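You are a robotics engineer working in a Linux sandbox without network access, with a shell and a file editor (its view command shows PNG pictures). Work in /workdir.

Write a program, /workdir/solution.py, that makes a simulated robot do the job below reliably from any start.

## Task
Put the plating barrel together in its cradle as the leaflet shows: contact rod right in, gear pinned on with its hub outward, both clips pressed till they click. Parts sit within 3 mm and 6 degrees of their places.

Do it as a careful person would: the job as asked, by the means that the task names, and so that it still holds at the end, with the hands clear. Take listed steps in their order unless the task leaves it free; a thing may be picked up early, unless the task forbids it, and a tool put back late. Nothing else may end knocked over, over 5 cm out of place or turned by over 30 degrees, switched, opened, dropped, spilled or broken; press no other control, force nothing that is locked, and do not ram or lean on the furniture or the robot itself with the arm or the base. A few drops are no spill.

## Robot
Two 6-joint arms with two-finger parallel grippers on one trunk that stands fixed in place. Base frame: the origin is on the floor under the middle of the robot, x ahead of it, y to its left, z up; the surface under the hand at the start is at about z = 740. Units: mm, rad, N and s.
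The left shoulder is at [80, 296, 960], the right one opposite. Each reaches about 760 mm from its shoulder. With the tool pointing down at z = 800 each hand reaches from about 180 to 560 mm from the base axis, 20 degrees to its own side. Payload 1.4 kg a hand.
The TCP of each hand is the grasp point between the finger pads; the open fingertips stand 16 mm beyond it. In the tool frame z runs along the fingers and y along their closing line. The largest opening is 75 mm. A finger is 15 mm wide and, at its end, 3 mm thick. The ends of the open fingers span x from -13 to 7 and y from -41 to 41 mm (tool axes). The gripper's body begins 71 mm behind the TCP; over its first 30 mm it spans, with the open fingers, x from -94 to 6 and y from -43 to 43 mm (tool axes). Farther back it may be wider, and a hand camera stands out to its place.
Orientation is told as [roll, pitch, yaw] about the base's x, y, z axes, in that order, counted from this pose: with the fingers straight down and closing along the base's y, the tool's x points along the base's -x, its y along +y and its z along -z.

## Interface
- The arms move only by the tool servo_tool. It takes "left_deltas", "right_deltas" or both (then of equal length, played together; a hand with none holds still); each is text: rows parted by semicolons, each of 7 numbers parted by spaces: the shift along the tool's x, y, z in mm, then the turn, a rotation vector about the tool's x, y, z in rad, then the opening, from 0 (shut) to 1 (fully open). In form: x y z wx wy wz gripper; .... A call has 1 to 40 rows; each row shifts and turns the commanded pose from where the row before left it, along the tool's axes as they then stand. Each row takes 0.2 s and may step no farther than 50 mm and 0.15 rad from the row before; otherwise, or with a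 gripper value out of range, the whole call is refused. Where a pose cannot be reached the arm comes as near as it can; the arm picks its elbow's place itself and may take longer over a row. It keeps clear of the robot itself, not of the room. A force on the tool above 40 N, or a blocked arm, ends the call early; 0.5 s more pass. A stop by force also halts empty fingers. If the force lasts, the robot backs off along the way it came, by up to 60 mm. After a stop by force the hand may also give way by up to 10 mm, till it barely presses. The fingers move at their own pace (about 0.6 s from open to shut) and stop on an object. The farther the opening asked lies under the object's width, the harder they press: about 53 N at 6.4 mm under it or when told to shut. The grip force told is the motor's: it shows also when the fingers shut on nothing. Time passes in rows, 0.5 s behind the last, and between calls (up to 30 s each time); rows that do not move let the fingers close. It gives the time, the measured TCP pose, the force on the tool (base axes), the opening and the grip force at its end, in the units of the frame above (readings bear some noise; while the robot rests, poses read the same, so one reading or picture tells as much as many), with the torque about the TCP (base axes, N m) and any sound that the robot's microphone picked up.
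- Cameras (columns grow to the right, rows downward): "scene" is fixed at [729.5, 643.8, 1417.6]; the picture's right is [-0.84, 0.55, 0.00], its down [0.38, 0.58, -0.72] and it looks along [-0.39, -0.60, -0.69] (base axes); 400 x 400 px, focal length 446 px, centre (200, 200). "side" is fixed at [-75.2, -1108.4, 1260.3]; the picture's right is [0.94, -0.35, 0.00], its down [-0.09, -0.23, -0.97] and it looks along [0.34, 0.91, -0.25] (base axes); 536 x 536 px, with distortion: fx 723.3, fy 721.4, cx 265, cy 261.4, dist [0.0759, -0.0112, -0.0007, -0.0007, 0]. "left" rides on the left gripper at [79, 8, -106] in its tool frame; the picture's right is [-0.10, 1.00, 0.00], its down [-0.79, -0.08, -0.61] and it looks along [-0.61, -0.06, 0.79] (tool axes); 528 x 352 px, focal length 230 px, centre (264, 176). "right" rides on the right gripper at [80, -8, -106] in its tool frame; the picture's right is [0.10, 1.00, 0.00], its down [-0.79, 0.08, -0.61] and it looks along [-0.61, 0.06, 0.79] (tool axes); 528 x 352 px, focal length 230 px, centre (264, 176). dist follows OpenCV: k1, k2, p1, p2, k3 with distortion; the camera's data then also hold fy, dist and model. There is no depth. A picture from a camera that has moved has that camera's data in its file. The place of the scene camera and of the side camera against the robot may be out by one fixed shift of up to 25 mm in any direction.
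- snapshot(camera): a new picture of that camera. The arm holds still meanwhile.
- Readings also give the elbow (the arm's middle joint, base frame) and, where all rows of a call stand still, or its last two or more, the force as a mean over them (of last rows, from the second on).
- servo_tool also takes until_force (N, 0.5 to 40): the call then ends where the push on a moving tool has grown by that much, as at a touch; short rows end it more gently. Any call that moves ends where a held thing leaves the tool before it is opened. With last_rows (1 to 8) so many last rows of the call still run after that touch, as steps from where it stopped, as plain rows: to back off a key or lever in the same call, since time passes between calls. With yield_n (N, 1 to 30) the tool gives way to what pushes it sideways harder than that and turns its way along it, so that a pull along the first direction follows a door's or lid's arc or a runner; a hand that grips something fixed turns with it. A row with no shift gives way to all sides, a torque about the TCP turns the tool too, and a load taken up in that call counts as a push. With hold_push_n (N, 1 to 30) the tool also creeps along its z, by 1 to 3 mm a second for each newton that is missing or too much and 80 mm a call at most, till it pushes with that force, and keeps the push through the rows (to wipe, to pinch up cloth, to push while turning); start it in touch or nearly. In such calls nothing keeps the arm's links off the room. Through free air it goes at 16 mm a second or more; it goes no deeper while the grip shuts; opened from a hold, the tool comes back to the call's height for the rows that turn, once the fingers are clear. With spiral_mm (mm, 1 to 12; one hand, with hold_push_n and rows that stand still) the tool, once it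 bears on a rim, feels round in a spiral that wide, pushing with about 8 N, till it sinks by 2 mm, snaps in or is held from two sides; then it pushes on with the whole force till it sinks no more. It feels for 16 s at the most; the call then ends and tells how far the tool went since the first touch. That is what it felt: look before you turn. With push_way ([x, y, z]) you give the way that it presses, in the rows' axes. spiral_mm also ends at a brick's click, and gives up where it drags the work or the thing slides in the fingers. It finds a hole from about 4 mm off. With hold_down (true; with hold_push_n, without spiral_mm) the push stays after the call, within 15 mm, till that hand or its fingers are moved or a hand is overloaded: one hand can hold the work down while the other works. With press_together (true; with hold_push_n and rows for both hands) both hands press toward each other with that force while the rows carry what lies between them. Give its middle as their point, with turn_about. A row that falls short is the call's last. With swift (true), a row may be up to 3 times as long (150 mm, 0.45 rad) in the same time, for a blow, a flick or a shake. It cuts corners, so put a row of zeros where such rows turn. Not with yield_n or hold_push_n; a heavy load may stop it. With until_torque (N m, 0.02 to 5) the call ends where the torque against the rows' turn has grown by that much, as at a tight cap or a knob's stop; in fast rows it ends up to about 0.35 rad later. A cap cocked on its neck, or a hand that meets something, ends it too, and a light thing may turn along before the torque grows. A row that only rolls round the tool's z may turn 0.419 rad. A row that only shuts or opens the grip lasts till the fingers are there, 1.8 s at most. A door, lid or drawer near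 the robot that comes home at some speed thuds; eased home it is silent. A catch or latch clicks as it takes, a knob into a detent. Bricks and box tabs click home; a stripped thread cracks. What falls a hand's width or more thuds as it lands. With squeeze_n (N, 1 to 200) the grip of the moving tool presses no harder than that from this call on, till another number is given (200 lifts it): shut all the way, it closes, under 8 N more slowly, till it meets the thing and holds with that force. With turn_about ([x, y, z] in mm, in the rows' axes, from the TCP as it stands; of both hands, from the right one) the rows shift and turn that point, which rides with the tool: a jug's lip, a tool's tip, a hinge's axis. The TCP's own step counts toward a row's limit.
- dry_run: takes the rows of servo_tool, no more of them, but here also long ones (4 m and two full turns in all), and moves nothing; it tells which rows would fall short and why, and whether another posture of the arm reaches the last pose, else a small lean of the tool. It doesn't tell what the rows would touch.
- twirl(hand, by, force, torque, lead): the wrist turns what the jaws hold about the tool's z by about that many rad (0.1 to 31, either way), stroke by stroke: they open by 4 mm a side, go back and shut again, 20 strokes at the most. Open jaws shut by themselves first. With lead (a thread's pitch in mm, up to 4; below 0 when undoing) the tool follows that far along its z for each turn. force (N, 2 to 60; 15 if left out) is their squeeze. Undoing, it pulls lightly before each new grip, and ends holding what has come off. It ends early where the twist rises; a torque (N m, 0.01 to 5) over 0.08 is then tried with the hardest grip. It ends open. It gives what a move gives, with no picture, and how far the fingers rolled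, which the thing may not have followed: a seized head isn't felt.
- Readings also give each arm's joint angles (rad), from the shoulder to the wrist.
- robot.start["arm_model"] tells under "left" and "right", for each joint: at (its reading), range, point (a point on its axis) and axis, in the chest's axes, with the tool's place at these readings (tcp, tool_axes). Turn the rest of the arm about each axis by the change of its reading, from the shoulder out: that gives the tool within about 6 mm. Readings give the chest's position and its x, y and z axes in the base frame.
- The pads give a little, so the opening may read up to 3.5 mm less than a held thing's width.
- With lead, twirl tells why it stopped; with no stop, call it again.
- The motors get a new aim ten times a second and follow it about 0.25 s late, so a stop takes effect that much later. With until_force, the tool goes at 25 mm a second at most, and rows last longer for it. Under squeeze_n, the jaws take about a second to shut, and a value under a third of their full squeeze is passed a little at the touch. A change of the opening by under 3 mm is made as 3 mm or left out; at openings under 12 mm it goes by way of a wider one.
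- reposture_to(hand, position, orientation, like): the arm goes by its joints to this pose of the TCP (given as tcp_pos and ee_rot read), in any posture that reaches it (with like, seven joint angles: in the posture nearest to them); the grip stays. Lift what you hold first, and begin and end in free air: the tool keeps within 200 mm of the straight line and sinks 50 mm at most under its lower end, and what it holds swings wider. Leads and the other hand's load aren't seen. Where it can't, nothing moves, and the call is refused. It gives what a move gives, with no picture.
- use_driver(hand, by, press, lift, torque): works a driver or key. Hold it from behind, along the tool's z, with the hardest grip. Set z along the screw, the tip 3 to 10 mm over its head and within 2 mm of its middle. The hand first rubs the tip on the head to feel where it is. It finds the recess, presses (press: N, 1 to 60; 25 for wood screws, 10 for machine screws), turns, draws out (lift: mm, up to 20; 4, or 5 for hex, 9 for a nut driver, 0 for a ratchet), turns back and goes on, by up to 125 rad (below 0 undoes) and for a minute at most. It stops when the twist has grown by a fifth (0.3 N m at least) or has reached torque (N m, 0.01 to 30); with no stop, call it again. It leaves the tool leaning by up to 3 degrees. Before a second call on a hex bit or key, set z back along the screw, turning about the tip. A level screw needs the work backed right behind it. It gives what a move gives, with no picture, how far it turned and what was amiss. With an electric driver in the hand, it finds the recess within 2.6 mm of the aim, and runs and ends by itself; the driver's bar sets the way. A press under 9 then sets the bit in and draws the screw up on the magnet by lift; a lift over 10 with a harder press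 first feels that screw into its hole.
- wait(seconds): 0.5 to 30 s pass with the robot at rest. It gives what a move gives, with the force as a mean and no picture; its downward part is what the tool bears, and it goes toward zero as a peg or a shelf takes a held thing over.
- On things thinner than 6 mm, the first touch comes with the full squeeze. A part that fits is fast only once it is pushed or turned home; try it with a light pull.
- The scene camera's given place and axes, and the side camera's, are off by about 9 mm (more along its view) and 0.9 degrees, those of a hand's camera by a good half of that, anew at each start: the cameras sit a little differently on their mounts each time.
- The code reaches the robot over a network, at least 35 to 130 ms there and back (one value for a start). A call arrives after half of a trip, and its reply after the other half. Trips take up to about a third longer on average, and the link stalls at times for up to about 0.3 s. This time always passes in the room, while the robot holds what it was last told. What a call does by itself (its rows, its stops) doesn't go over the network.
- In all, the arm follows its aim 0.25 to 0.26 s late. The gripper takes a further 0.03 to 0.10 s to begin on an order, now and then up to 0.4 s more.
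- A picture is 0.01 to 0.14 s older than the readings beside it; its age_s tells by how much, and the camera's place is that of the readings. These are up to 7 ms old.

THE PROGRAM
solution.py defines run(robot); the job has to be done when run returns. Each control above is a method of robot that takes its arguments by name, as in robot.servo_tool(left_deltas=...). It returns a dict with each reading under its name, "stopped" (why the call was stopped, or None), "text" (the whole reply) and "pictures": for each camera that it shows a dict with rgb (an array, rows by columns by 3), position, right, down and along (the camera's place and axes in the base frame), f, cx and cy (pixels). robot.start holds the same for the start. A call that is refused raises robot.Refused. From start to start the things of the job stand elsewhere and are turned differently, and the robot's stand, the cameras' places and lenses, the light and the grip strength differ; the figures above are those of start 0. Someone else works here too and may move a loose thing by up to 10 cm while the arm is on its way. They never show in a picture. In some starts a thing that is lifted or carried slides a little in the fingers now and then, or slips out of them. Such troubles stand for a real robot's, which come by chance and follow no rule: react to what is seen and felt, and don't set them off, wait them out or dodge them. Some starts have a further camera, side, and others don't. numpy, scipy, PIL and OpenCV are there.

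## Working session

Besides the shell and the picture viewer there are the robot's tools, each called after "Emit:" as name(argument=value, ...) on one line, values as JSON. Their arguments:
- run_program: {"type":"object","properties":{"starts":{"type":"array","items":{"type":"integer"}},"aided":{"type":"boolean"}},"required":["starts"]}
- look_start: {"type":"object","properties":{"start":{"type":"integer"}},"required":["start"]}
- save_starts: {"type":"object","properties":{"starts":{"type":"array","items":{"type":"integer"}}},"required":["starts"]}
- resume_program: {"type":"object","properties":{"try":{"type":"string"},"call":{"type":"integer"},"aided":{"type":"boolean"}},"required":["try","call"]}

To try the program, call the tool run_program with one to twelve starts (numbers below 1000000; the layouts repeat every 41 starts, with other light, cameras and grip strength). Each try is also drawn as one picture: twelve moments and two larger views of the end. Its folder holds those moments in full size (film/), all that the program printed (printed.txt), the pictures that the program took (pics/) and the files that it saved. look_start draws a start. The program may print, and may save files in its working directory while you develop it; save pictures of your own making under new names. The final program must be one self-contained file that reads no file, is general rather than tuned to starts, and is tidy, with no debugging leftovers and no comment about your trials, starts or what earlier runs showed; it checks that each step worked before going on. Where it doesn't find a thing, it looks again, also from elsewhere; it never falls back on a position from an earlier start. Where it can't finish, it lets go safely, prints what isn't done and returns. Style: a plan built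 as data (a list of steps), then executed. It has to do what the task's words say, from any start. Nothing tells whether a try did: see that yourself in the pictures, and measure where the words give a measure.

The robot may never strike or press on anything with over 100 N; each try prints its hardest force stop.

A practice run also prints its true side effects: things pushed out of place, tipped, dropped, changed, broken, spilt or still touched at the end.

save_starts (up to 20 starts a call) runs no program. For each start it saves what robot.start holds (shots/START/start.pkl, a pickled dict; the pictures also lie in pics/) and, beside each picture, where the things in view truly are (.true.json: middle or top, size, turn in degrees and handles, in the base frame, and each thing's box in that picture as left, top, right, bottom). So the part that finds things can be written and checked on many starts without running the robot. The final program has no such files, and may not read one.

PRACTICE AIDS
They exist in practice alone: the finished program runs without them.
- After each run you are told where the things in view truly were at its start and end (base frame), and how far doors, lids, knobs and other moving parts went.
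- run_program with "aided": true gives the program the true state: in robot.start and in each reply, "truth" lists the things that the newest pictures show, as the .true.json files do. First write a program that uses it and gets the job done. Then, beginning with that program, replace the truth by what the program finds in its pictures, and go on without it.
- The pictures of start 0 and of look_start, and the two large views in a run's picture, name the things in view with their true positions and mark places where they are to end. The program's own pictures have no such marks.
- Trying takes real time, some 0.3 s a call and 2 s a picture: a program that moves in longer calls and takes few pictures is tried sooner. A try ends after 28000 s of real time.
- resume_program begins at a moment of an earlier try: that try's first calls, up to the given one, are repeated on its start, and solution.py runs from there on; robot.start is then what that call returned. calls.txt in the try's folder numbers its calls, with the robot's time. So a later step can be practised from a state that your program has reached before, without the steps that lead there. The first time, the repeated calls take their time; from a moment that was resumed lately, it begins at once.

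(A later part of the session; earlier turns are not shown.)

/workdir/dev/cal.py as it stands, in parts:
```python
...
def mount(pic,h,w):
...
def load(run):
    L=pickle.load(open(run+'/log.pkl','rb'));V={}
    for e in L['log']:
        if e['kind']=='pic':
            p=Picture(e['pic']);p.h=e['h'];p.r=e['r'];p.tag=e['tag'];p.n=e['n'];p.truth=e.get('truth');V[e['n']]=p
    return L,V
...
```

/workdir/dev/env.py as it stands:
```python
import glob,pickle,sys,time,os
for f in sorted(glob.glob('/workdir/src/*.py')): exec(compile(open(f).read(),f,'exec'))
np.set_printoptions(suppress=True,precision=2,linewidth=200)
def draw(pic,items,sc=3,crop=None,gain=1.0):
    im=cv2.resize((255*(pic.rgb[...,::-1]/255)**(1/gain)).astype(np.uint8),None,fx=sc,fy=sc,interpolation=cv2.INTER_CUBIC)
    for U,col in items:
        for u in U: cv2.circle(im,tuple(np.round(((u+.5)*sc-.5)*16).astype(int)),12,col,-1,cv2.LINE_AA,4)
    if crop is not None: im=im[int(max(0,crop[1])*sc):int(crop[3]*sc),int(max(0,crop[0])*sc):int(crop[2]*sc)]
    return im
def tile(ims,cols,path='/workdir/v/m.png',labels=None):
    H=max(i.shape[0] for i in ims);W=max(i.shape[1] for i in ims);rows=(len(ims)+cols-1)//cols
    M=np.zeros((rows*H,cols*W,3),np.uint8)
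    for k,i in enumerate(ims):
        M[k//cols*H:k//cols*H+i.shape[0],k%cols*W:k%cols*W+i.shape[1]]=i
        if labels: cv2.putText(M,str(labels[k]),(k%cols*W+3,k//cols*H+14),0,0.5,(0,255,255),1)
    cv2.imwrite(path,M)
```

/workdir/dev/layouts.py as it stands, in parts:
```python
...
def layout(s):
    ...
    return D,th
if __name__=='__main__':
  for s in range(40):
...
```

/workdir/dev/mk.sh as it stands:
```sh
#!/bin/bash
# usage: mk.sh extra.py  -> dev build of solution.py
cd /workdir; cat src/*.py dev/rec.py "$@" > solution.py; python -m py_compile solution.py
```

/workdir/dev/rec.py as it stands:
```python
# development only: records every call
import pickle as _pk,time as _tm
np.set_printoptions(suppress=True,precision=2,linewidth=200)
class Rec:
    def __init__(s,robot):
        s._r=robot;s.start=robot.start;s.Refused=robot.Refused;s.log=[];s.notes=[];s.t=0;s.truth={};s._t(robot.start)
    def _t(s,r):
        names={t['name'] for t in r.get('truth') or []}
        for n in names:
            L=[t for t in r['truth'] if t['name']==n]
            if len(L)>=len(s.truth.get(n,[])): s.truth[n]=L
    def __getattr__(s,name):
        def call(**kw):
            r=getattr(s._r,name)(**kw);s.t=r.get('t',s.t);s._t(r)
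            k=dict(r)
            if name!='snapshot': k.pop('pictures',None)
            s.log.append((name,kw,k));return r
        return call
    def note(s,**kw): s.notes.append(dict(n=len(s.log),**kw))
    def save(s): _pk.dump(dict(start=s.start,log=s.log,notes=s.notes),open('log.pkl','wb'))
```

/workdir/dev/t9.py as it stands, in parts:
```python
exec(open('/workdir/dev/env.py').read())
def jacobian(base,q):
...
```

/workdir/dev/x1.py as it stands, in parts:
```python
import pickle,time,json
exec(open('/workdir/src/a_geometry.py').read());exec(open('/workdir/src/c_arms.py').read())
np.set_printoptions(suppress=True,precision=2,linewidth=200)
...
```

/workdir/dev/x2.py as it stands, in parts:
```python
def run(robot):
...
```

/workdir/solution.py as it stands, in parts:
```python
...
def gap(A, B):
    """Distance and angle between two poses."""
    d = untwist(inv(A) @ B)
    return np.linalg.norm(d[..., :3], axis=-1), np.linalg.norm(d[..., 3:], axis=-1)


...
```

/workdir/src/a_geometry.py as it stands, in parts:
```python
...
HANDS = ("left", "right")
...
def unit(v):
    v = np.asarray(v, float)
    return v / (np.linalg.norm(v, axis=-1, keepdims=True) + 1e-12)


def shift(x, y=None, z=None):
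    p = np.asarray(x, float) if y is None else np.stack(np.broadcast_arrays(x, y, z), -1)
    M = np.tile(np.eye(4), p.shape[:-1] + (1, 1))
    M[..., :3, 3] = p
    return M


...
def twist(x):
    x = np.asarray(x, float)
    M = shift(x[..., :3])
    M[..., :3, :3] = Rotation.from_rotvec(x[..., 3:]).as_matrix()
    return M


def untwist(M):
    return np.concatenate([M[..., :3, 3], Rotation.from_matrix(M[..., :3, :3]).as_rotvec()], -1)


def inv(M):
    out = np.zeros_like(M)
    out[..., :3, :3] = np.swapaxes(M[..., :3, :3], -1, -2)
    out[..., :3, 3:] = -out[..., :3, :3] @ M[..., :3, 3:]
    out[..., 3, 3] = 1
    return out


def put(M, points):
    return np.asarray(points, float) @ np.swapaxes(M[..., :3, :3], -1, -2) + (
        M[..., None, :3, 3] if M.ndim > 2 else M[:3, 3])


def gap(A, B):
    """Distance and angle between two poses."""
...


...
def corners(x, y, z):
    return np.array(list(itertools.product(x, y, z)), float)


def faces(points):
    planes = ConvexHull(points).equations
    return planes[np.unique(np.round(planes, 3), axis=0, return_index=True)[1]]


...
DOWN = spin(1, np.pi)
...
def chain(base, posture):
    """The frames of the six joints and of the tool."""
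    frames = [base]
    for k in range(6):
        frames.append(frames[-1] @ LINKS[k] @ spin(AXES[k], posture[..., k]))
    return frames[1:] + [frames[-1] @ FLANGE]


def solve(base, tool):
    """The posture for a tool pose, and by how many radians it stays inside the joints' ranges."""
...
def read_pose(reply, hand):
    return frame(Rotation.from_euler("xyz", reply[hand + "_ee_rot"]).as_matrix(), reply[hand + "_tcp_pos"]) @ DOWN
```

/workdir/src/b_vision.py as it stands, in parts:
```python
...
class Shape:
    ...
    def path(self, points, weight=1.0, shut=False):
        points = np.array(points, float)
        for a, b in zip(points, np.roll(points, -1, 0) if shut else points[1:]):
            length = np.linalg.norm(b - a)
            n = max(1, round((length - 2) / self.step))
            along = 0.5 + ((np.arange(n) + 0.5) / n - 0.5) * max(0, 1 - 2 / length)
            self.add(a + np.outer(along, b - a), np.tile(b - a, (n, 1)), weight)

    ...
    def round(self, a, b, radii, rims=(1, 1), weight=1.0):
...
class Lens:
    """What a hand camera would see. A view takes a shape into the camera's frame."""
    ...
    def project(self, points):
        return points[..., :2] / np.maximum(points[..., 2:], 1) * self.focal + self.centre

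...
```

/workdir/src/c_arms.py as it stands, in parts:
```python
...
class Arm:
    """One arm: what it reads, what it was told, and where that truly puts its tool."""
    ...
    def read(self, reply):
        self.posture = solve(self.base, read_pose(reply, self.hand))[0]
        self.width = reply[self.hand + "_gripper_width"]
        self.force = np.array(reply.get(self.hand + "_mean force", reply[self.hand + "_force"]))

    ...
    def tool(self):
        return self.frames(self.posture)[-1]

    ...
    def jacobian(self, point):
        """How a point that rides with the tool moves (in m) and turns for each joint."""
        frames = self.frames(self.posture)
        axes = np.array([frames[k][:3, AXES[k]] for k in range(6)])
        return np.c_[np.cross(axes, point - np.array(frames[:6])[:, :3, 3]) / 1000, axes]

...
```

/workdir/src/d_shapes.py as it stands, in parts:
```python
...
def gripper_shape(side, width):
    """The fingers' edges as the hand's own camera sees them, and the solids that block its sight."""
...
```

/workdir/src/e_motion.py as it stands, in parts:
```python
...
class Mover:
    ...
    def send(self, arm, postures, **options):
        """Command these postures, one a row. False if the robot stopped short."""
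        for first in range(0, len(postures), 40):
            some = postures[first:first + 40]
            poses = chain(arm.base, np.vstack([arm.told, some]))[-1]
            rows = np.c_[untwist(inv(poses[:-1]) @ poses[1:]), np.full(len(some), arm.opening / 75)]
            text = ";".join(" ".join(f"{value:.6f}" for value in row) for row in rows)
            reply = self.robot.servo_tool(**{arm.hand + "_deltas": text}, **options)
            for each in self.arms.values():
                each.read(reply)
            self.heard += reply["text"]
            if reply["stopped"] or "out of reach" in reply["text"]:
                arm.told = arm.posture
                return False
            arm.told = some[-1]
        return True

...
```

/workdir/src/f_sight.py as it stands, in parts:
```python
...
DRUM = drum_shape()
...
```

```bash
cd /workdir; python - <<'EOF'
s=open('src/a_geometry.py').read()
s=s.replace('''    d = untwist(inv(A) @ B)
    return np.linalg.norm(d[..., :3], axis=-1), np.linalg.norm(d[..., 3:], axis=-1)
''','''    chord = np.linalg.norm(A[..., :3, :3] - B[..., :3, :3], axis=(-1, -2))
    return np.linalg.norm(A[..., :3, 3] - B[..., :3, 3], axis=-1), 2 * np.arcsin(np.minimum(1, chord / np.sqrt(8)))
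''')
open('src/a_geometry.py','w').write(s)
EOF
cat > dev/fake.py <<'EOF'
# a crude offline stand-in for the robot (kinematics + flat rendering), to catch logic errors
exec(open('/workdir/dev/env.py').read())
sys.path.insert(0,'/workdir/dev');from layouts import layout
def render(lens,cam,things,ss=2):
    W,H=lens.size*ss;u,v=np.meshgrid((np.arange(W)+.5)/ss-.5,(np.arange(H)+.5)/ss-.5)
    R=np.dstack([(u-lens.centre[0])/lens.focal,(v-lens.centre[1])/lens.focal,np.ones_like(u)]).astype(np.float32)
    Z=np.full((H,W),1e5,np.float32);I=np.full((H,W,3),170,np.float32);light=cam[:3,:3].T@unit([-.3,.5,.8])
    for hull,pose,col in things:
        P=put(inv(cam)@pose,hull)
        if P[:,2].max()<5: continue
        if P[:,2].min()<5: lo,hi=np.array([0,0]),np.array([W,H])
        else: U=(lens.project(P)+.5)*ss;lo=np.clip(U.min(0)-1,0,[W,H]).astype(int);hi=np.clip(U.max(0)+2,0,[W,H]).astype(int)
        if (hi<=lo).any(): continue
        E=faces(P).astype(np.float32);k=np.s_[lo[1]:hi[1],lo[0]:hi[0]];den=R[k]@E[:,:3].T;t=-E[:,3]/np.where(np.abs(den)<1e-9,1e-9,den)
        a=np.where(den<0,t,0);f=a.argmax(-1);a=a.max(-1);hit=(a<np.where(den>=0,t,1e5).min(-1))&(a<Z[k])&(a>1)
        Z[k][hit]=a[hit];I[k][hit]=(np.array(col)*(0.62+0.38*E[:,:3]@light)[:,None])[f[hit]]
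    I=cv2.resize((I/255)**2.2,tuple(lens.size),interpolation=cv2.INTER_AREA)
    return (255*cv2.GaussianBlur(I,(0,0),.6)**(1/2.2)+np.random.normal(0,1.5,I.shape)).clip(0,255).astype(np.uint8)
class Fake:
    class Refused(Exception): pass
    def __init__(s,n):
        s.start=pickle.load(open(f'/workdir/shots/{n}/start.pkl','rb'));g=np.random.default_rng(n);s.t=0;s.calls=0;s.pics=0
        s.D,s.th=layout(n);s.A={h:Arm(h,s.start) for h in HANDS};s.lens=Lens(s.start['pictures']['left']);s.cmd={}
        for h,a in s.A.items(): a.errors=g.normal(size=18)*Arm.DOUBT*.5;a.mount=a.mount@twist(g.normal(size=6)*[3,3,6,.005,.005,.005]);s.cmd[h]=read_pose(s.start,h)
        s.drum=shift(*s.D,808);s.setup();s.start=dict(s.start,pictures={h:s.pic(h) for h in HANDS},truth=[t for L in s.th.values() for t in L])
    def setup(s): pass
    def extra(s): return []
    def moved(s,a,opening): a.width=opening
    def pic(s,h):
        T=[(corners((-175,700),(-900,320),(-100,-68)),s.drum,(150,112,80))]+[(x,s.drum,(225,222,195) if i<2 else(80,80,85) if i<5 else(190,150,100)) for i,x in enumerate(DRUM.hulls)]
        T+=[(corners((-21,21),(-65,65),(51,52.02)),s.drum,(90,90,75)),(np.array([(x,y,z) for x,z in((160,-68),(353,197),(353,-68)) for y in(-210,210)]),s.drum,(235,235,235))]+s.extra()
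        a=s.A[h];T+=[(x,a.tool(),(95,95,100)) for x in gripper_shape(a.side,a.width).hulls];s.pics+=1
        return dict(rgb=render(s.lens,a.tool()@a.mount,T),f=229.7,cx=264,cy=176)
    def snapshot(s,camera): return dict(pictures={camera:s.pic(camera)},stopped=None,text='')
    def servo_tool(s,**kw):
        r=dict(stopped=None,text='',pictures={});s.calls+=1;s.sound=''
        for h,a in s.A.items():
            if h+'_deltas' in kw:
                rows=np.array([x.split() for x in kw[h+'_deltas'].split(';')],float);s.t+=.5+.2*len(rows)
                assert len(rows)<=40 and np.linalg.norm(rows[:,:3],axis=1).max()<=50 and np.linalg.norm(rows[:,3:6],axis=1).max()<=.15
                for row in rows:
                    s.cmd[h]=s.cmd[h]@twist(row[:6]);q,room=solve(a.base,s.cmd[h]);assert room>0,('out of reach',q)
                    b=np.array([1,5,2,11,9,10])/1000;a.posture=np.clip(a.posture,q-b,q+b);a.told=q;s.moved(a,row[6]*75)
            P=chain(a.base,a.posture)[-1]
            r.update({h+'_tcp_pos':P[:3,3].round(1),h+'_ee_rot':Rotation.from_matrix((P@DOWN)[:3,:3]).as_euler('xyz').round(3),h+'_gripper_width':a.width,h+'_force':np.zeros(3),h+'_torque':np.zeros(3)})
        r['t']=s.t;r['text']=s.sound;return r
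if __name__=='__main__':
    exec(open('/workdir/dev/rec.py').read());exec(open(sys.argv[1]).read());os.chdir('/tmp');F=Fake(int(sys.argv[2]));run(F);print([a.errors[6:12]*57 for a in F.A.values()])
EOF
timeout 500 python dev/fake.py dev/x2.py 8 2>&1 | tail -52 | cut -c1-170
```

```text
drum [457.37  61.16 808.  ] 3.5
left 33.2 [0.   0.78 0.7  0.6  0.62 0.64 0.79 0.64] [ 0.    0.   -3.93] [-1.28 -1.02  0.    0.49  0.74  1.29  1.65  1.2  -1.65  0.    2.14  0.38 -0.49  0.24 -0.  ] [ 0.94
     [-0.1  -3.69  1.33 -1.94  0.12 -0.32]
     [ 0.06  0.14 -0.33 -0.33  0.69 -0.3 ]
     [-0.1  -0.    0.15  0.31  0.24  0.18]
     [-0.14 -3.41  0.29 -0.18  0.79 -0.43]
     [-1.39 -0.3  -0.77 -0.34 -0.65 -0.28]
     [ 4.71  4.14  0.76  0.97 -0.27  0.11]
     [ 0.15  2.49 -4.11  0.67 -1.18  0.41]
right 73.3 [0.   0.85 0.63 0.6  0.64 0.8  0.77 0.81] [ 1.16  9.85 -0.05] [ 0.14 -0.56 -0.01 -2.2  -3.25  0.19  1.99 -0.62  1.47 -0.    0.61 -0.7   0.09  0.26 -0.  ] [ 1.0
     [ 0.72 -3.94 -0.92 -1.23 -0.43 -0.24]
     [ 1.42 -0.32  0.19 -0.03 -0.72 -0.91]
     [-0.77  0.54  0.3  -0.31 -0.27  0.22]
     [-1.68  2.47  2.93  1.02  0.23 -0.21]
     [-1.31  0.23 -0.27  0.41  0.46  0.27]
     [0.46 1.06 0.96 0.52 0.22 0.04]
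     [ 0.47 -1.86 -1.6  -1.07  0.01  0.13]
[450.03  47.89 808.     0.     0.    -0.01] [445.0, 37.0, 814.0] 15.515886783599854
baffle plate no free way for the left arm
0 [ 0.09 -0.03 -0.02  0.02  0.01  0.03] [0.1  0.09 0.09]
1 [-0.02  0.06  0.01  0.    0.01  0.02] [0.07 0.14 0.11]
2 [ 0.07 -0.06 -0.04  0.01  0.01 -0.03] [0.1  0.08 0.07]
3 [-0.69 -0.3  -0.47  0.1  -0.02 -0.13] [0.89 0.14 0.14]
4 [-0.18 -0.18 -0.08  0.04 -0.   -0.03] [0.27 0.21 0.21]
5 [-0.09 -0.09 -0.09 -0.02  0.01  0.  ] [0.16 0.08 0.08]
6 [-0.04 -0.07  0.04  0.04 -0.02 -0.  ] [0.09 0.05 0.09]
7 [ 0.02  0.06  0.04 -0.02  0.    0.01] [0.08 0.07 0.07]
8 [-0.05  0.04 -0.05 -0.06 -0.04 -0.03] [0.08 0.08 0.13]
9 [-0.01  0.04  0.05 -0.01 -0.03  0.  ] [0.06 0.06 0.11]
10 [ 0.07  0.04  0.06  0.01 -0.01  0.  ] [0.1  0.24 0.1 ]
11 [ 0.16 -0.03  0.11 -0.02  0.02 -0.01] [0.2  0.1  0.08]
[ 0.98  5.05  2.17 11.33  8.96 10.13] [-0.01  0.13 -0.31  0.54 -0.04  0.28]
[325.22 -13.56 773.98] [0. 0. 0.] [  1.26   4.71   2.38 -11.36  -8.73  -7.61] [0. 0. 0. 0. 0. 0.]
[325.2  -13.58 771.96] [0. 0. 0.] [ 1.07  5.33  1.06 -9.79 -8.26 -7.53] [0. 0. 0. 0. 0. 0.]
[325.18 -13.51 770.05] [0. 0. 0.] [  0.9    5.45   1.32 -10.23  -8.21  -7.36] [0. 0. 0. 0. 0. 0.]
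[325.26 -13.53 768.05] [0. 0. 0.] [  1.1    5.34   1.46 -10.28  -8.25  -7.56] [0. 0. 0. 0. 0. 0.]
[325.24 -13.55 766.03] [0. 0. 0.] [  1.12   5.41   1.24 -10.07  -8.49  -8.55] [0. 0. 0. 0. 0. 0.]
[325.23 -13.47 764.03] [0. 0. 0.] [  0.94   5.27   1.45 -10.19  -8.43  -8.38] [0. 0. 0. 0. 0. 0.]
[325.31 -13.5  762.02] [0. 0. 0.] [  1.15   5.16   1.59 -10.24  -8.47  -8.58] [0. 0. 0. 0. 0. 0.]
[325.29 -13.52 760.01] [0. 0. 0.] [  1.15   5.22   1.4  -10.15  -8.46  -8.58] [0. 0. 0. 0. 0. 0.]
[325.28 -13.44 758.  ] [0. 0. 0.] [  0.98   5.08   1.61 -10.28  -8.41  -8.41] [0. 0. 0. 0. 0. 0.]
422.50000000000006 50.44327998161316
[array([-1.09,  1.02,  1.09,  1.59,  0.87, -0.06]), array([-0.98, -2.56, -0.09,  1.66, -0.59,  1.77])]
```

```bash
cd /workdir; dev/mk.sh dev/x2.py
```

```text
(no output)
```

Emit:
run_program(starts=[8,35,9], aided=true)

```text
start 8: the program ran to its end; ended at 470 s after 162 calls; force stops 0; side effects: none; picture: runs/010_start8/film.png
truly, at the start (base frame, mm): baffle plate middle [325.0, 180.0, 785.0], turned -90.0 degrees; contact rod middle [545.0, 223.0, 755.0], turned 90.0 degrees; drive gear middle [333.0, -32.0, 749.0], turned -11.0 degrees; lock pin middle [520.0, -61.0, 746.0], turned -168.0 degrees; barrel door middle [441.0, 247.0, 753.0], turned -52.0 degrees; door clip middle [291.0, -123.0, 755.0], turned 12.0 degrees; door clip middle [426.0, -236.0, 755.0], turned -84.0 degrees; barrel drum middle [445.0, 37.0, 814.0], turned -90.0 degrees
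truly, at the end (base frame, mm): baffle plate middle [325.0, 180.0, 785.0], turned -90.0 degrees; contact rod middle [545.0, 223.0, 755.0], turned 90.0 degrees; drive gear middle [333.0, -32.0, 749.0], turned -11.0 degrees; lock pin middle [520.0, -61.0, 746.0], turned -168.0 degrees; barrel door middle [441.0, 247.0, 753.0], turned -52.0 degrees; door clip middle [291.0, -123.0, 755.0], turned 12.0 degrees; door clip middle [426.0, -236.0, 755.0], turned -84.0 degrees; barrel drum middle [445.0, 37.0, 814.0], turned -90.0 degrees
0.64 0.67 0.58 0.57] [ 0.18  0.11 -2.69] [-0.07 -0.74 -0.   -0.61  0.69 -0.54  3.04 -0.35 -1.51 -0.    0.02  1.22  0.03  0.1  -0.  ] [ 0.5   5.39  2.33  8.25  9.45 10.14] [-1.64  1.16 -4.37 -0.8   2.26 -0.17]
     [ 0.44 -0.51  0.12 -0.05  0.01 -0.18]
     [ 0.9  -0.35  0.25  0.16 -0.13 -0.09]
     [ 0.13 -0.57  0.28  0.07  0.05  0.04]
     [-0.36  0.7  -0.   -0.18 -0.07 -0.09]
     [-1.04  1.02 -0.1  -0.23  0.09  0.24]
     [-1.05  0.26 -0.33 -0.12 -0.01  0.22]
     [ 1.16 -0.6  -0.46  0.06  0.13 -0.13]
[437.14  46.9  808.     0.     0.    -0.01] [445.0, 37.0, 814.0] 88.30086421966553
drive gear no free way for the right arm
0 [-1.88 -0.96 -1.03  0.13 -0.25 -0.36] [2.35 1.71 2.34]
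1 [ 2.    1.86 -1.67 -0.14  0.14  0.04] [3.2  2.66 0.74]
2 [-0.84 -0.5   1.5   0.05 -0.1  -0.03] [1.79 0.77 1.2 ]
3 [-1.64 -0.61 -1.47  0.39 -0.04 -0.35] [2.28 1.67 1.23]
4 [-0.43  0.57  0.4  -0.25  0.19  0.17] [0.82 1.82 2.54]
5 [ 0.4   0.8  -0.27 -0.09  0.02  0.36] [0.94 0.84 3.8 ]
6 [ 0.68 -0.25  0.12  0.02  0.07  0.08] [0.73 1.3  3.52]
7 [ 0.55 -0.36  0.26 -0.28  0.08  0.11] [0.71 1.31 1.07]
8 [-0.12  0.75  0.84 -0.07  0.04  0.2 ] [1.13 0.72 1.9 ]
9 [-1.17 -0.97 -0.62  0.19  0.09 -0.12] [1.64 1.11 1.73]
10 [-0.84  0.26 -0.7   0.04  0.05 -0.06] [1.13 2.77 0.98]
11 [-0.25  0.9   0.4  -0.02  0.02 -0.09] [1.01 0.5  0.97]
[ 0.5   4.59  2.95  8.62 10.49  7.81] [ 3.22  1.53 -1.58 -2.31  0.02 -6.2 ]
[323.76 -13.4  772.27] [-2.57 -3.29  1.17] [-1.45  5.79 -9.48 12.46 11.02  5.25] [-0.2   0.32  1.4   0.96 -0.08  0.02]
[323.34 -13.79 770.91] [-1.13 -1.08  1.66] [ 0.99  7.06 -8.    6.94  4.63  3.41] [-0.   -0.31  0.28  0.35  0.01 -0.01]
[323.12 -14.89 768.7 ] [-2.25 -1.82  1.42] [ 2.76  5.28 -5.11 -0.43  4.26  4.48] [ 0.09  0.03  0.87  0.68  0.05 -0.03]
[322.96 -14.4  767.39] [-0.39 -0.13  1.65] [ 1.46  6.88 -4.47 -1.59  4.42  3.68] [ 0.07 -0.44 -0.11  0.15  0.02  0.01]
[322.69 -14.32 765.09] [0.01 0.03 2.  ] [ 0.77  6.52 -5.32 -0.35  4.65  4.34] [-0.01 -0.72 -0.42 -0.03 -0.05  0.  ]
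[322.97 -14.71 764.7 ] [-0.36  0.57  5.86] [ 2.09 10.82 -4.64 -5.11  4.24  3.08] [ 0.17 -2.13 -1.27 -0.12  0.06 -0.07]
[322.5  -14.52 763.99] [-0.17  0.11 11.69] [ 0.73 15.2  -5.83 -7.21  4.42  2.34] [-0.04 -4.14 -2.35 -0.13  0.02 -0.07]
[322.78 -15.11 763.32] [-1.79 -1.49 15.34] [  2.75  18.15  -3.93 -13.63   3.02   0.67] [ 0.02 -5.05 -2.2   0.34  0.01  0.01]
[322.97 -15.31 762.92] [-2.33 -1.74 18.51] [  3.57  22.32  -3.   -18.46   2.46  -1.07] [ 0.09 -6.03 -2.57  0.47  0.04  0.01]
469.6 326.1299624443054

start 35: the program ran to its end; ended at 442 s after 161 calls; force stops 0; side effects: none; picture: runs/010_start35/film.png
truly, at the start (base frame, mm): baffle plate middle [325.0, 130.0, 785.0], turned -90.0 degrees; contact rod middle [545.0, 174.0, 755.0], turned 90.0 degrees; drive gear middle [307.0, -205.0, 749.0], turned 152.0 degrees; lock pin middle [543.0, -46.0, 746.0], turned 122.0 degrees; barrel door middle [293.0, 27.0, 753.0], turned -85.0 degrees; door clip middle [405.0, -195.0, 755.0], turned -139.0 degrees; door clip middle [486.0, -255.0, 755.0], turned -94.0 degrees; barrel drum middle [445.0, -13.0, 814.0], turned -90.0 degrees
truly, at the end (base frame, mm): baffle plate middle [325.0, 130.0, 785.0], turned -90.0 degrees; contact rod middle [545.0, 174.0, 755.0], turned 90.0 degrees; drive gear middle [308.0, -205.0, 749.0], turned 152.0 degrees; lock pin middle [543.0, -46.0, 746.0], turned 122.0 degrees; barrel door middle [293.0, 27.0, 753.0], turned -85.0 degrees; door clip middle [405.0, -195.0, 755.0], turned -139.0 degrees; door clip middle [486.0, -255.0, 755.0], turned -94.0 degrees; barrel drum middle [445.0, -13.0, 814.0], turned -90.0 degrees
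1 0.53 0.54 0.49] [ 0.89 -1.26  0.95] [-0.33 -0.77 -0.01 -1.25  0.2   0.48 -1.17  2.72  0.3   0.    0.64  0.39  0.2  -0.09 -0.  ] [2.07 3.54 4.7  9.77 8.71 9.75] [ 0.11  1.13 -3.27  2.83 -1.25 -1.88]
     [-0.42  0.64  0.62  0.07 -0.16  0.04]
     [ 0.24  0.54 -0.51  0.14 -0.15  0.02]
     [ 0.2   0.23 -0.22  0.01 -0.2   0.23]
     [-0.09  0.16  0.6  -0.13 -0.18 -0.03]
     [ 1.26 -0.53 -0.4   0.22  0.02 -0.  ]
     [-0.51 -0.36  0.28  0.16  0.61 -0.03]
     [-0.53 -0.15 -0.6  -0.28  0.59 -0.87]
[450.21  -0.62 808.     0.     0.    -0.01] [445.0, -13.0, 814.0] 74.45702314376831
0 [ 0.41 -1.59 -0.83  0.56  0.25 -0.12] [1.84 1.41 0.85]
1 [ 0.97  1.28 -0.37 -0.37 -0.35  0.24] [1.65 0.99 0.44]
2 [-0.05 -0.39 -0.97  0.24  0.33  0.05] [1.05 1.44 0.47]
3 [ 0.29 -0.91 -0.18  0.03  0.15  0.04] [0.97 0.54 0.56]
4 [-0.21 -0.02  0.58  0.33 -0.14 -0.09] [0.62 1.37 0.38]
5 [-0.97 -0.8   0.6  -0.13 -0.16 -0.29] [1.39 0.75 1.15]
6 [-1.27 -1.37 -0.75 -0.03 -0.25 -0.29] [2.01 1.21 0.69]
7 [ 0.87  0.39  0.42 -0.08 -0.04  0.3 ] [1.04 1.01 1.11]
8 [ 0.87 -0.46  1.03 -0.09  0.05 -0.15] [1.42 1.59 2.31]
9 [-0.57  0.92  0.02  0.16  0.21  0.08] [1.09 1.   1.52]
10 [-0.7  -0.09 -0.45 -0.09 -0.05  0.1 ] [0.84 0.93 0.88]
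11 [ 0.9   0.28  0.21  0.23 -0.05 -0.01] [0.96 0.55 0.53]
[ 1.    4.47  3.63  8.94 11.49 10.38] [-0.05 -1.6   0.89  2.64  2.84  3.13]
[ 298.28 -188.05  773.6 ] [-0.99  0.01 -0.19] [ 0.58 -5.24  1.04 -6.88 -5.02 12.97] [ 0.11  0.25  0.46  0.26  0.13 -0.04]
[ 299.08 -188.28  772.6 ] [-2.34 -1.11  1.47] [  1.44  -2.62   3.81 -11.3   -3.21  12.14] [-0.04  0.18  0.93  0.63  0.03 -0.04]
[ 299.79 -187.81  771.03] [-0.1   0.3   1.97] [ 0.92 -0.96  3.56 -8.59 -3.42 10.65] [ 0.03 -0.51 -0.39 -0.09  0.05 -0.07]
[ 299.8  -187.44  769.54] [-0.12  0.09  1.91] [ -0.37   0.61   4.85 -11.48  -3.05  11.89] [ 0.01 -0.4  -0.25  0.02  0.05 -0.03]
[ 299.81 -186.87  767.25] [0.09 0.15 1.84] [ -2.23  -2.3    7.73 -13.4   -3.2   11.79] [ 0.04 -0.47 -0.37 -0.08  0.06  0.  ]
[ 299.51 -187.29  764.69] [0.1  0.11 1.48] [-1.37 -2.11  3.2  -6.97 -3.33 10.93] [-0.01 -0.35 -0.28 -0.04  0.04 -0.03]
[ 299.32 -187.3   763.5 ] [-1.56 -0.79  5.34] [ -1.56   0.61   5.27 -13.73  -3.39  11.15] [-0.02 -0.89 -0.05  0.34  0.04 -0.01]
[ 299.32 -187.79  763.01] [-2.45 -1.1  14.44] [  0.26   6.88   6.66 -22.31  -3.68  10.37] [-0.06 -2.92 -1.17  0.31  0.04 -0.05]
[ 299.53 -187.5   762.4 ] [-4.97 -2.2  24.46] [ -0.16   9.67  13.26 -35.62  -4.05   9.89] [-0.05 -4.8  -1.59  0.73  0.09 -0.05]
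441.9 309.85975432395935

start 9: the program ran to its end; ended at 371 s after 146 calls; force stops 0; side effects: none; picture: runs/010_start9/film.png
truly, at the start (base frame, mm): baffle plate middle [425.0, 130.0, 785.0], turned -90.0 degrees; contact rod middle [645.0, 174.0, 755.0], turned 90.0 degrees; drive gear middle [527.0, -185.0, 749.0], turned -105.0 degrees; lock pin middle [671.0, -115.0, 746.0], turned -11.0 degrees; barrel door middle [415.0, -75.0, 753.0], turned 148.0 degrees; door clip middle [616.0, -182.0, 755.0], turned 16.0 degrees; door clip middle [504.0, -295.0, 755.0], turned 174.0 degrees; barrel drum middle [545.0, -13.0, 814.0], turned -90.0 degrees
truly, at the end (base frame, mm): baffle plate middle [425.0, 130.0, 785.0], turned -90.0 degrees; contact rod middle [645.0, 174.0, 755.0], turned 90.0 degrees; drive gear middle [527.0, -185.0, 749.0], turned -105.0 degrees; lock pin middle [671.0, -115.0, 746.0], turned -11.0 degrees; barrel door middle [415.0, -75.0, 753.0], turned 148.0 degrees; door clip middle [616.0, -182.0, 755.0], turned 16.0 degrees; door clip middle [504.0, -295.0, 755.0], turned 174.0 degrees; barrel drum middle [545.0, -13.0, 814.0], turned -90.0 degrees
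t 70.4 [0.   0.59 0.44 0.47 0.57 0.62 0.63 0.68] [0.81 0.32 0.07] [-0.09 -1.56 -0.   -0.49  1.23  0.74 -1.   -0.24  1.83 -0.   -0.33  0.08  0.24  0.12  0.  ] [0.59 4.19 2.07 8.65 8.2  7.54] [-0.64  3.17 -4.16 -1.73  1.36  1.82]
     [-0.04  0.77 -0.63  0.34  0.13  0.24]
     [-0.1   1.24 -0.43  0.29  0.05  0.54]
     [-0.61 -0.29  0.27 -0.04  0.4  -0.08]
     [ 0.53 -0.52 -0.12 -0.12 -0.07 -0.19]
     [ 0.55 -0.32  0.67 -0.   -0.21 -0.05]
     [ 0.31 -1.37  0.65 -0.32 -0.05 -0.27]
     [-0.96  1.73 -0.74 -0.05  0.16  0.21]
[550.18  -5.92 808.     0.     0.    -0.02] [545.0, -13.0, 814.0] 70.85816168785095
0 [-0.03 -0.28  0.04 -0.03 -0.04  0.1 ] [0.28 1.41 1.63]
1 [ 0.97  0.48  0.82 -0.07  0.02  0.46] [1.36 1.24 0.85]
2 [-0.39  0.52 -0.6  -0.16 -0.14  0.17] [0.88 1.23 1.21]
3 [-0.42 -1.17 -0.04  0.61  0.   -0.56] [1.25 0.59 0.63]
4 [ 1.33  1.62  0.76 -0.19 -0.16  0.22] [2.23 0.54 1.21]
5 [ 0.68  0.9   0.92 -0.08  0.06 -0.19] [1.46 2.1  1.66]
6 [ 0.16 -0.15 -0.03  0.08 -0.12 -0.19] [0.22 1.34 0.69]
7 [ 0.37  0.43  0.54  0.14 -0.21  0.19] [0.78 0.58 3.38]
8 [ 0.18 -0.38 -0.32 -0.22  0.13 -0.27] [0.53 0.97 2.25]
9 [ 0.63  1.64  0.08 -0.19  0.22  0.09] [1.76 3.   2.26]
10 [-0.4  -1.18  0.7   0.05 -0.26 -0.38] [1.43 0.88 0.46]
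11 [-0.87 -0.51 -0.68  0.12 -0.41 -0.17] [1.22 0.45 0.66]
[ 1.21  5.99  3.06  6.25 10.85  5.64] [  1.8    5.77 -15.86  10.81  -0.77  -0.44]
[ 520.24 -166.88  775.32] [ 2.09  0.85 -0.01] [ 0.96  0.78 -3.66 -4.31 -4.94  3.04] [ 0.12 -0.41 -0.79 -0.54  0.03  0.01]
[ 521.25 -166.4   774.74] [-0.98 -0.5   0.86] [-0.02  1.96 -0.06 -5.89 -2.9   4.05] [-0.12 -0.13  0.22  0.3   0.01 -0.03]
[ 520.44 -166.41  773.14] [0.89 0.44 1.37] [-0.47  5.6  -5.21 -4.37 -2.77  4.48] [ 0.08 -0.78 -0.67 -0.25  0.04 -0.01]
[ 520.34 -166.62  771.85] [-2.46 -0.94  1.39] [-0.08  7.51 -5.72 -5.78 -2.88  4.11] [-0.08 -0.12  0.6   0.61  0.01  0.01]
[ 520.44 -166.84  769.36] [-1.82 -0.64  1.67] [ 0.42  6.47 -5.92 -4.55 -3.03  3.63] [-0.08 -0.35  0.32  0.47 -0.02 -0.03]
[ 520.65 -166.27  767.77] [-0.58 -0.13  1.51] [ -0.52   9.28 -10.03   0.78  -3.06   4.62] [ 0.02 -0.53 -0.13  0.14  0.03 -0.  ]
[ 519.95 -166.68  765.08] [-4.81 -1.26  1.38] [-0.24  6.68 -7.51 -4.14 -2.76  4.24] [0.11 0.39 1.5  1.22 0.06 0.01]
[ 520.95 -166.5   764.49] [-0.12 -0.09  2.74] [ 0.15  9.85 -7.98 -1.87 -3.26  3.99] [-0.01 -1.18 -0.6  -0.    0.05  0.01]
[ 520.96 -166.2   763.89] [-4.58 -1.49  5.91] [-0.48 10.66 -2.97 -9.64 -2.92  4.54] [-0.07 -1.7   0.32  1.06 -0.01 -0.  ]
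370.7 267.3460373878479
```

```bash
cd /workdir; cat > dev/t10.py <<'EOF'
exec(open('/workdir/dev/env.py').read())
L=pickle.load(open(sys.argv[1]+'/log.pkl','rb'));h='right';A=Arm(h,L['start']);cmd=read_pose(L['start'],h);S=[]
for name,kw,r in L['log']:
    if name=='servo_tool' and h+'_deltas' in kw:
        rows=np.array([x.split() for x in kw[h+'_deltas'].split(';')],float)
        for row in rows: cmd=cmd@twist(row[:6])
        q=(np.array(r[h+'_joint angles'])[[0,1,3,4,5,6]]-[0,0,np.pi/2,np.pi/2,np.pi/2,0])*[1,1,1,1,-1,-1];A.read(r)
        S.append((len(rows),solve(A.base,cmd)[0],q,A.posture,A.jacobian(read_pose(r,h)[:3,3])@np.r_[A.force,r[h+'_torque']],r['t']))
i=[k for k,s in enumerate(S) if s[0]<7][0]
while not all(s[0]<8 for s in S[i:i+20]): i+=1
q0=S[i][1];print(q0)
f=lambda v,p='%4.0f':' '.join(p%x for x in v)
for a,b in zip(S[i:i+36],S[i+1:]): print(b[0],'%.1f'%(b[5]-a[5]),'dtold',f((b[1]-a[1])*1000),'| dq',f((b[2]-a[2])*1000),'| lag',f((b[1]-b[2])*1000),'| tau',f(b[4],'%5.2f'))
print(np.std([s[2]-s[3] for s in S],0)*1000)
EOF
python dev/t10.py runs/010_start8
```

```text
[ 0.35  0.5   0.15 -1.08  0.83  1.1 ]
3 1.2 dtold    0    1   10    0   -1  -22 | dq    0    4    2    8   -2   -1 | lag    5    2    5    0  -12  -16 | tau  0.17 -0.47  0.47  0.48  0.29 -0.07
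3 1.3 dtold    1   -8    1  -18   -0   -2 | dq    0   -2    7   -5   -2    0 | lag    6   -4   -1  -13  -10  -17 | tau -0.81 -0.31 -1.05 -0.66 -0.24  0.16
2 1.0 dtold   -8  -26   31  -41   37  -10 | dq   -5  -28   37  -40   16   -4 | lag    3   -1   -7  -14   10  -23 | tau -0.68  0.07 -1.07 -0.82 -0.41  0.17
2 1.0 dtold    5    9  -10   -3   -9   -4 | dq    5    5  -12  -12    2  -12 | lag    4    3   -5   -5   -0  -15 | tau -0.46 -0.62 -0.71 -0.27 -0.05  0.04
2 1.1 dtold   -4   -7    7   18  -10   25 | dq   -2   -1    3    5   -2    3 | lag    2   -3   -0    8   -8    7 | tau  0.10  0.67  0.69  0.26 -0.02 -0.03
3 1.2 dtold   18  -25   45  -55  -28  -73 | dq   20  -23   45  -45  -26  -55 | lag    0   -6   -0   -2  -10  -11 | tau -0.86 -0.05 -1.39 -0.97 -0.36  0.24
3 1.2 dtold   -3   -1    1   18    2   24 | dq   -4    0   -1    7    0    1 | lag    1   -7    1    9   -8   12 | tau -0.68 -0.24 -1.32 -0.88 -0.24  0.19
3 1.3 dtold   -0   -0    0    1   19    2 | dq   -2   -5    5    3    1   11 | lag    3   -2   -3    7   10    3 | tau  0.01  0.92  0.73  0.20 -0.22 -0.02
2 1.0 dtold   -8   49  -69   53   23   32 | dq   -7   38  -63   47   21   28 | lag    2    9   -9   13   12    7 | tau  0.53  0.46  1.46  0.91  0.13 -0.18
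2 1.0 dtold   -0    4   -2    3    1    0 | dq    0    0    0    4    0    3 | lag    2   13  -11   11   14    5 | tau  0.45 -0.29  0.21  0.25  0.20 -0.08
2 1.0 dtold    0    2   -1   -4    0  -23 | dq    0    9  -10    5    4   -2 | lag    2    6   -2    2   10  -16 | tau  0.95  0.20  1.43  0.97  0.32 -0.20
3 1.4 dtold   -3  -12   19  -31  -34   -3 | dq   -1   -2   14  -12  -14   -3 | lag    0   -4    4  -17  -10  -16 | tau -1.04  0.26 -0.70 -0.58 -0.42  0.14
3 1.2 dtold   -1   -1    3   -4   16    0 | dq    0   -3   10  -12    2   -5 | lag   -1   -2   -3   -8    4  -11 | tau -0.61  0.22 -0.96 -0.76 -0.35  0.17
3 1.2 dtold   -0   10   -6   20  -15   21 | dq   -2    1    2    0   -2    1 | lag    1    7  -12   11   -9   10 | tau  0.71  0.50  1.38  0.83  0.28 -0.15
2 1.1 dtold   14  -31   36  -51   -5  -32 | dq   12  -22   26  -27   -2  -10 | lag    3   -2   -2  -13  -12  -13 | tau -1.02  0.00 -1.21 -0.87 -0.42  0.23
2 1.1 dtold    0    3   -3   -1   -0   23 | dq    0    0    0   -7   -5    2 | lag    3    1   -5   -7   -7    8 | tau -1.06  0.13 -1.31 -0.96 -0.49  0.18
2 1.0 dtold    0    1    3   -0   21  -13 | dq   -2    1   -5   -5    3    0 | lag    6    1    3   -3   11   -6 | tau  0.30  0.36  1.18  0.72  0.04 -0.13
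3 1.2 dtold   -5   18  -55  100    4   35 | dq   -1   13  -44   86    2   22 | lag    2    6   -8   12   12    7 | tau  1.30  0.57  1.69  1.07  0.37 -0.25
3 1.3 dtold    1   -8    2    0    0    0 | dq    1   -2    0    5    0    0 | lag    2    0   -6    7   13    7 | tau -0.33  0.12 -0.68 -0.51 -0.25  0.07
3 1.2 dtold   -1    3   -0  -18    1    0 | dq   -1    2  -10   -2    2    4 | lag    2    2    3   -9   12    3 | tau  0.63  0.09  1.33  0.98  0.26 -0.23
2 1.2 dtold  -19    6   22  -34   19    6 | dq  -20    8   15  -22   21   10 | lag    3   -1   11  -21   10   -1 | tau -0.23 -0.57 -0.38 -0.04  0.03 -0.06
2 1.1 dtold    2   -9    4   -4  -17  -21 | dq    2   -1    6   -9    0   -7 | lag    2   -9    8  -16   -7  -15 | tau -0.81 -0.21 -1.34 -0.89 -0.31  0.19
2 1.0 dtold   -1   -2    1   -0   -5   19 | dq    0   -2    1   -5   -2    2 | lag    1   -8    8  -11  -10    3 | tau  0.09  0.66  0.53  0.19 -0.06 -0.04
3 1.2 dtold   17    2   29  -35  -23  -29 | dq   16    0   33  -37  -24  -17 | lag    1   -6    4   -8   -9  -10 | tau -0.55 -0.26 -1.11 -0.70 -0.17  0.14
3 1.3 dtold   -3   -0   -6   15    9   18 | dq   -4    0   -1    7    1    8 | lag    3   -6   -1   -0   -1    1 | tau  0.18  0.83  0.74  0.24 -0.09 -0.04
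3 1.2 dtold    1   -0    6  -15    6  -17 | dq    2    0    5   -5    0   -1 | lag    2   -6   -0  -10    5  -15 | tau -0.60 -0.10 -1.32 -0.90 -0.32  0.20
2 1.0 dtold   -7   12  -35   41   15   28 | dq   -5    2  -31   22    6    8 | lag    1    4   -4   10   14    5 | tau  0.76  0.08  1.30  0.91  0.28 -0.23
2 1.0 dtold   -0    1    9  -11    1    1 | dq    0    3    1    7    3    6 | lag    0    1    4   -8   13   -1 | tau -0.37 -0.69 -0.47 -0.08  0.03 -0.04
2 1.1 dtold   -0   -6    0   -7  -22  -16 | dq   -5   -2    0    0    0    0 | lag    5   -2    4  -15  -10  -17 | tau -0.35 -0.08 -0.90 -0.61 -0.18  0.13
3 1.2 dtold    4   -5  -13   37   28   19 | dq    7   -7   -1   14    4    0 | lag    2   -1   -7    8   15    2 | tau -0.21  0.44  0.20 -0.01 -0.25  0.01
3 1.2 dtold   -1    9   -0  -20    1    0 | dq   -2    2   -7    2    3    0 | lag    3    6   -0  -13   12    2 | tau  0.37 -0.11  0.80  0.65  0.19 -0.19
3 1.3 dtold   -0    1    8    4  -14    1 | dq    0    2    8    0    0    3 | lag    3    5    0   -9   -1    1 | tau -0.07 -0.19 -0.13  0.01  0.00 -0.04
2 1.0 dtold   -2   11   -6  -17   18   -4 | dq    0   10   -1  -14    4   -2 | lag    0    6   -5  -12   12   -1 | tau  0.44  0.03  1.28  0.96  0.23 -0.24
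2 1.0 dtold   -0    1   -2   19    0    3 | dq   -4    2    0    0    3    0 | lag    4    6   -7    7   10    2 | tau  0.37 -0.47  0.01  0.16  0.22 -0.06
2 1.1 dtold    1   -4   -0    0  -22  -16 | dq    0    0   -6    2    0    0 | lag    5    2   -1    5  -12  -14 | tau  1.09  0.37  1.22  0.74  0.40 -0.10
2 1.4 dtold    0    0    0    0    0    0 | dq    2    0   -8   12   -3    0 | lag    3    2    7   -7   -9  -14 | tau  0.82  0.39  1.35  0.83  0.32 -0.14
[0.7  0.89 1.4  1.72 0.95 1.16]
```

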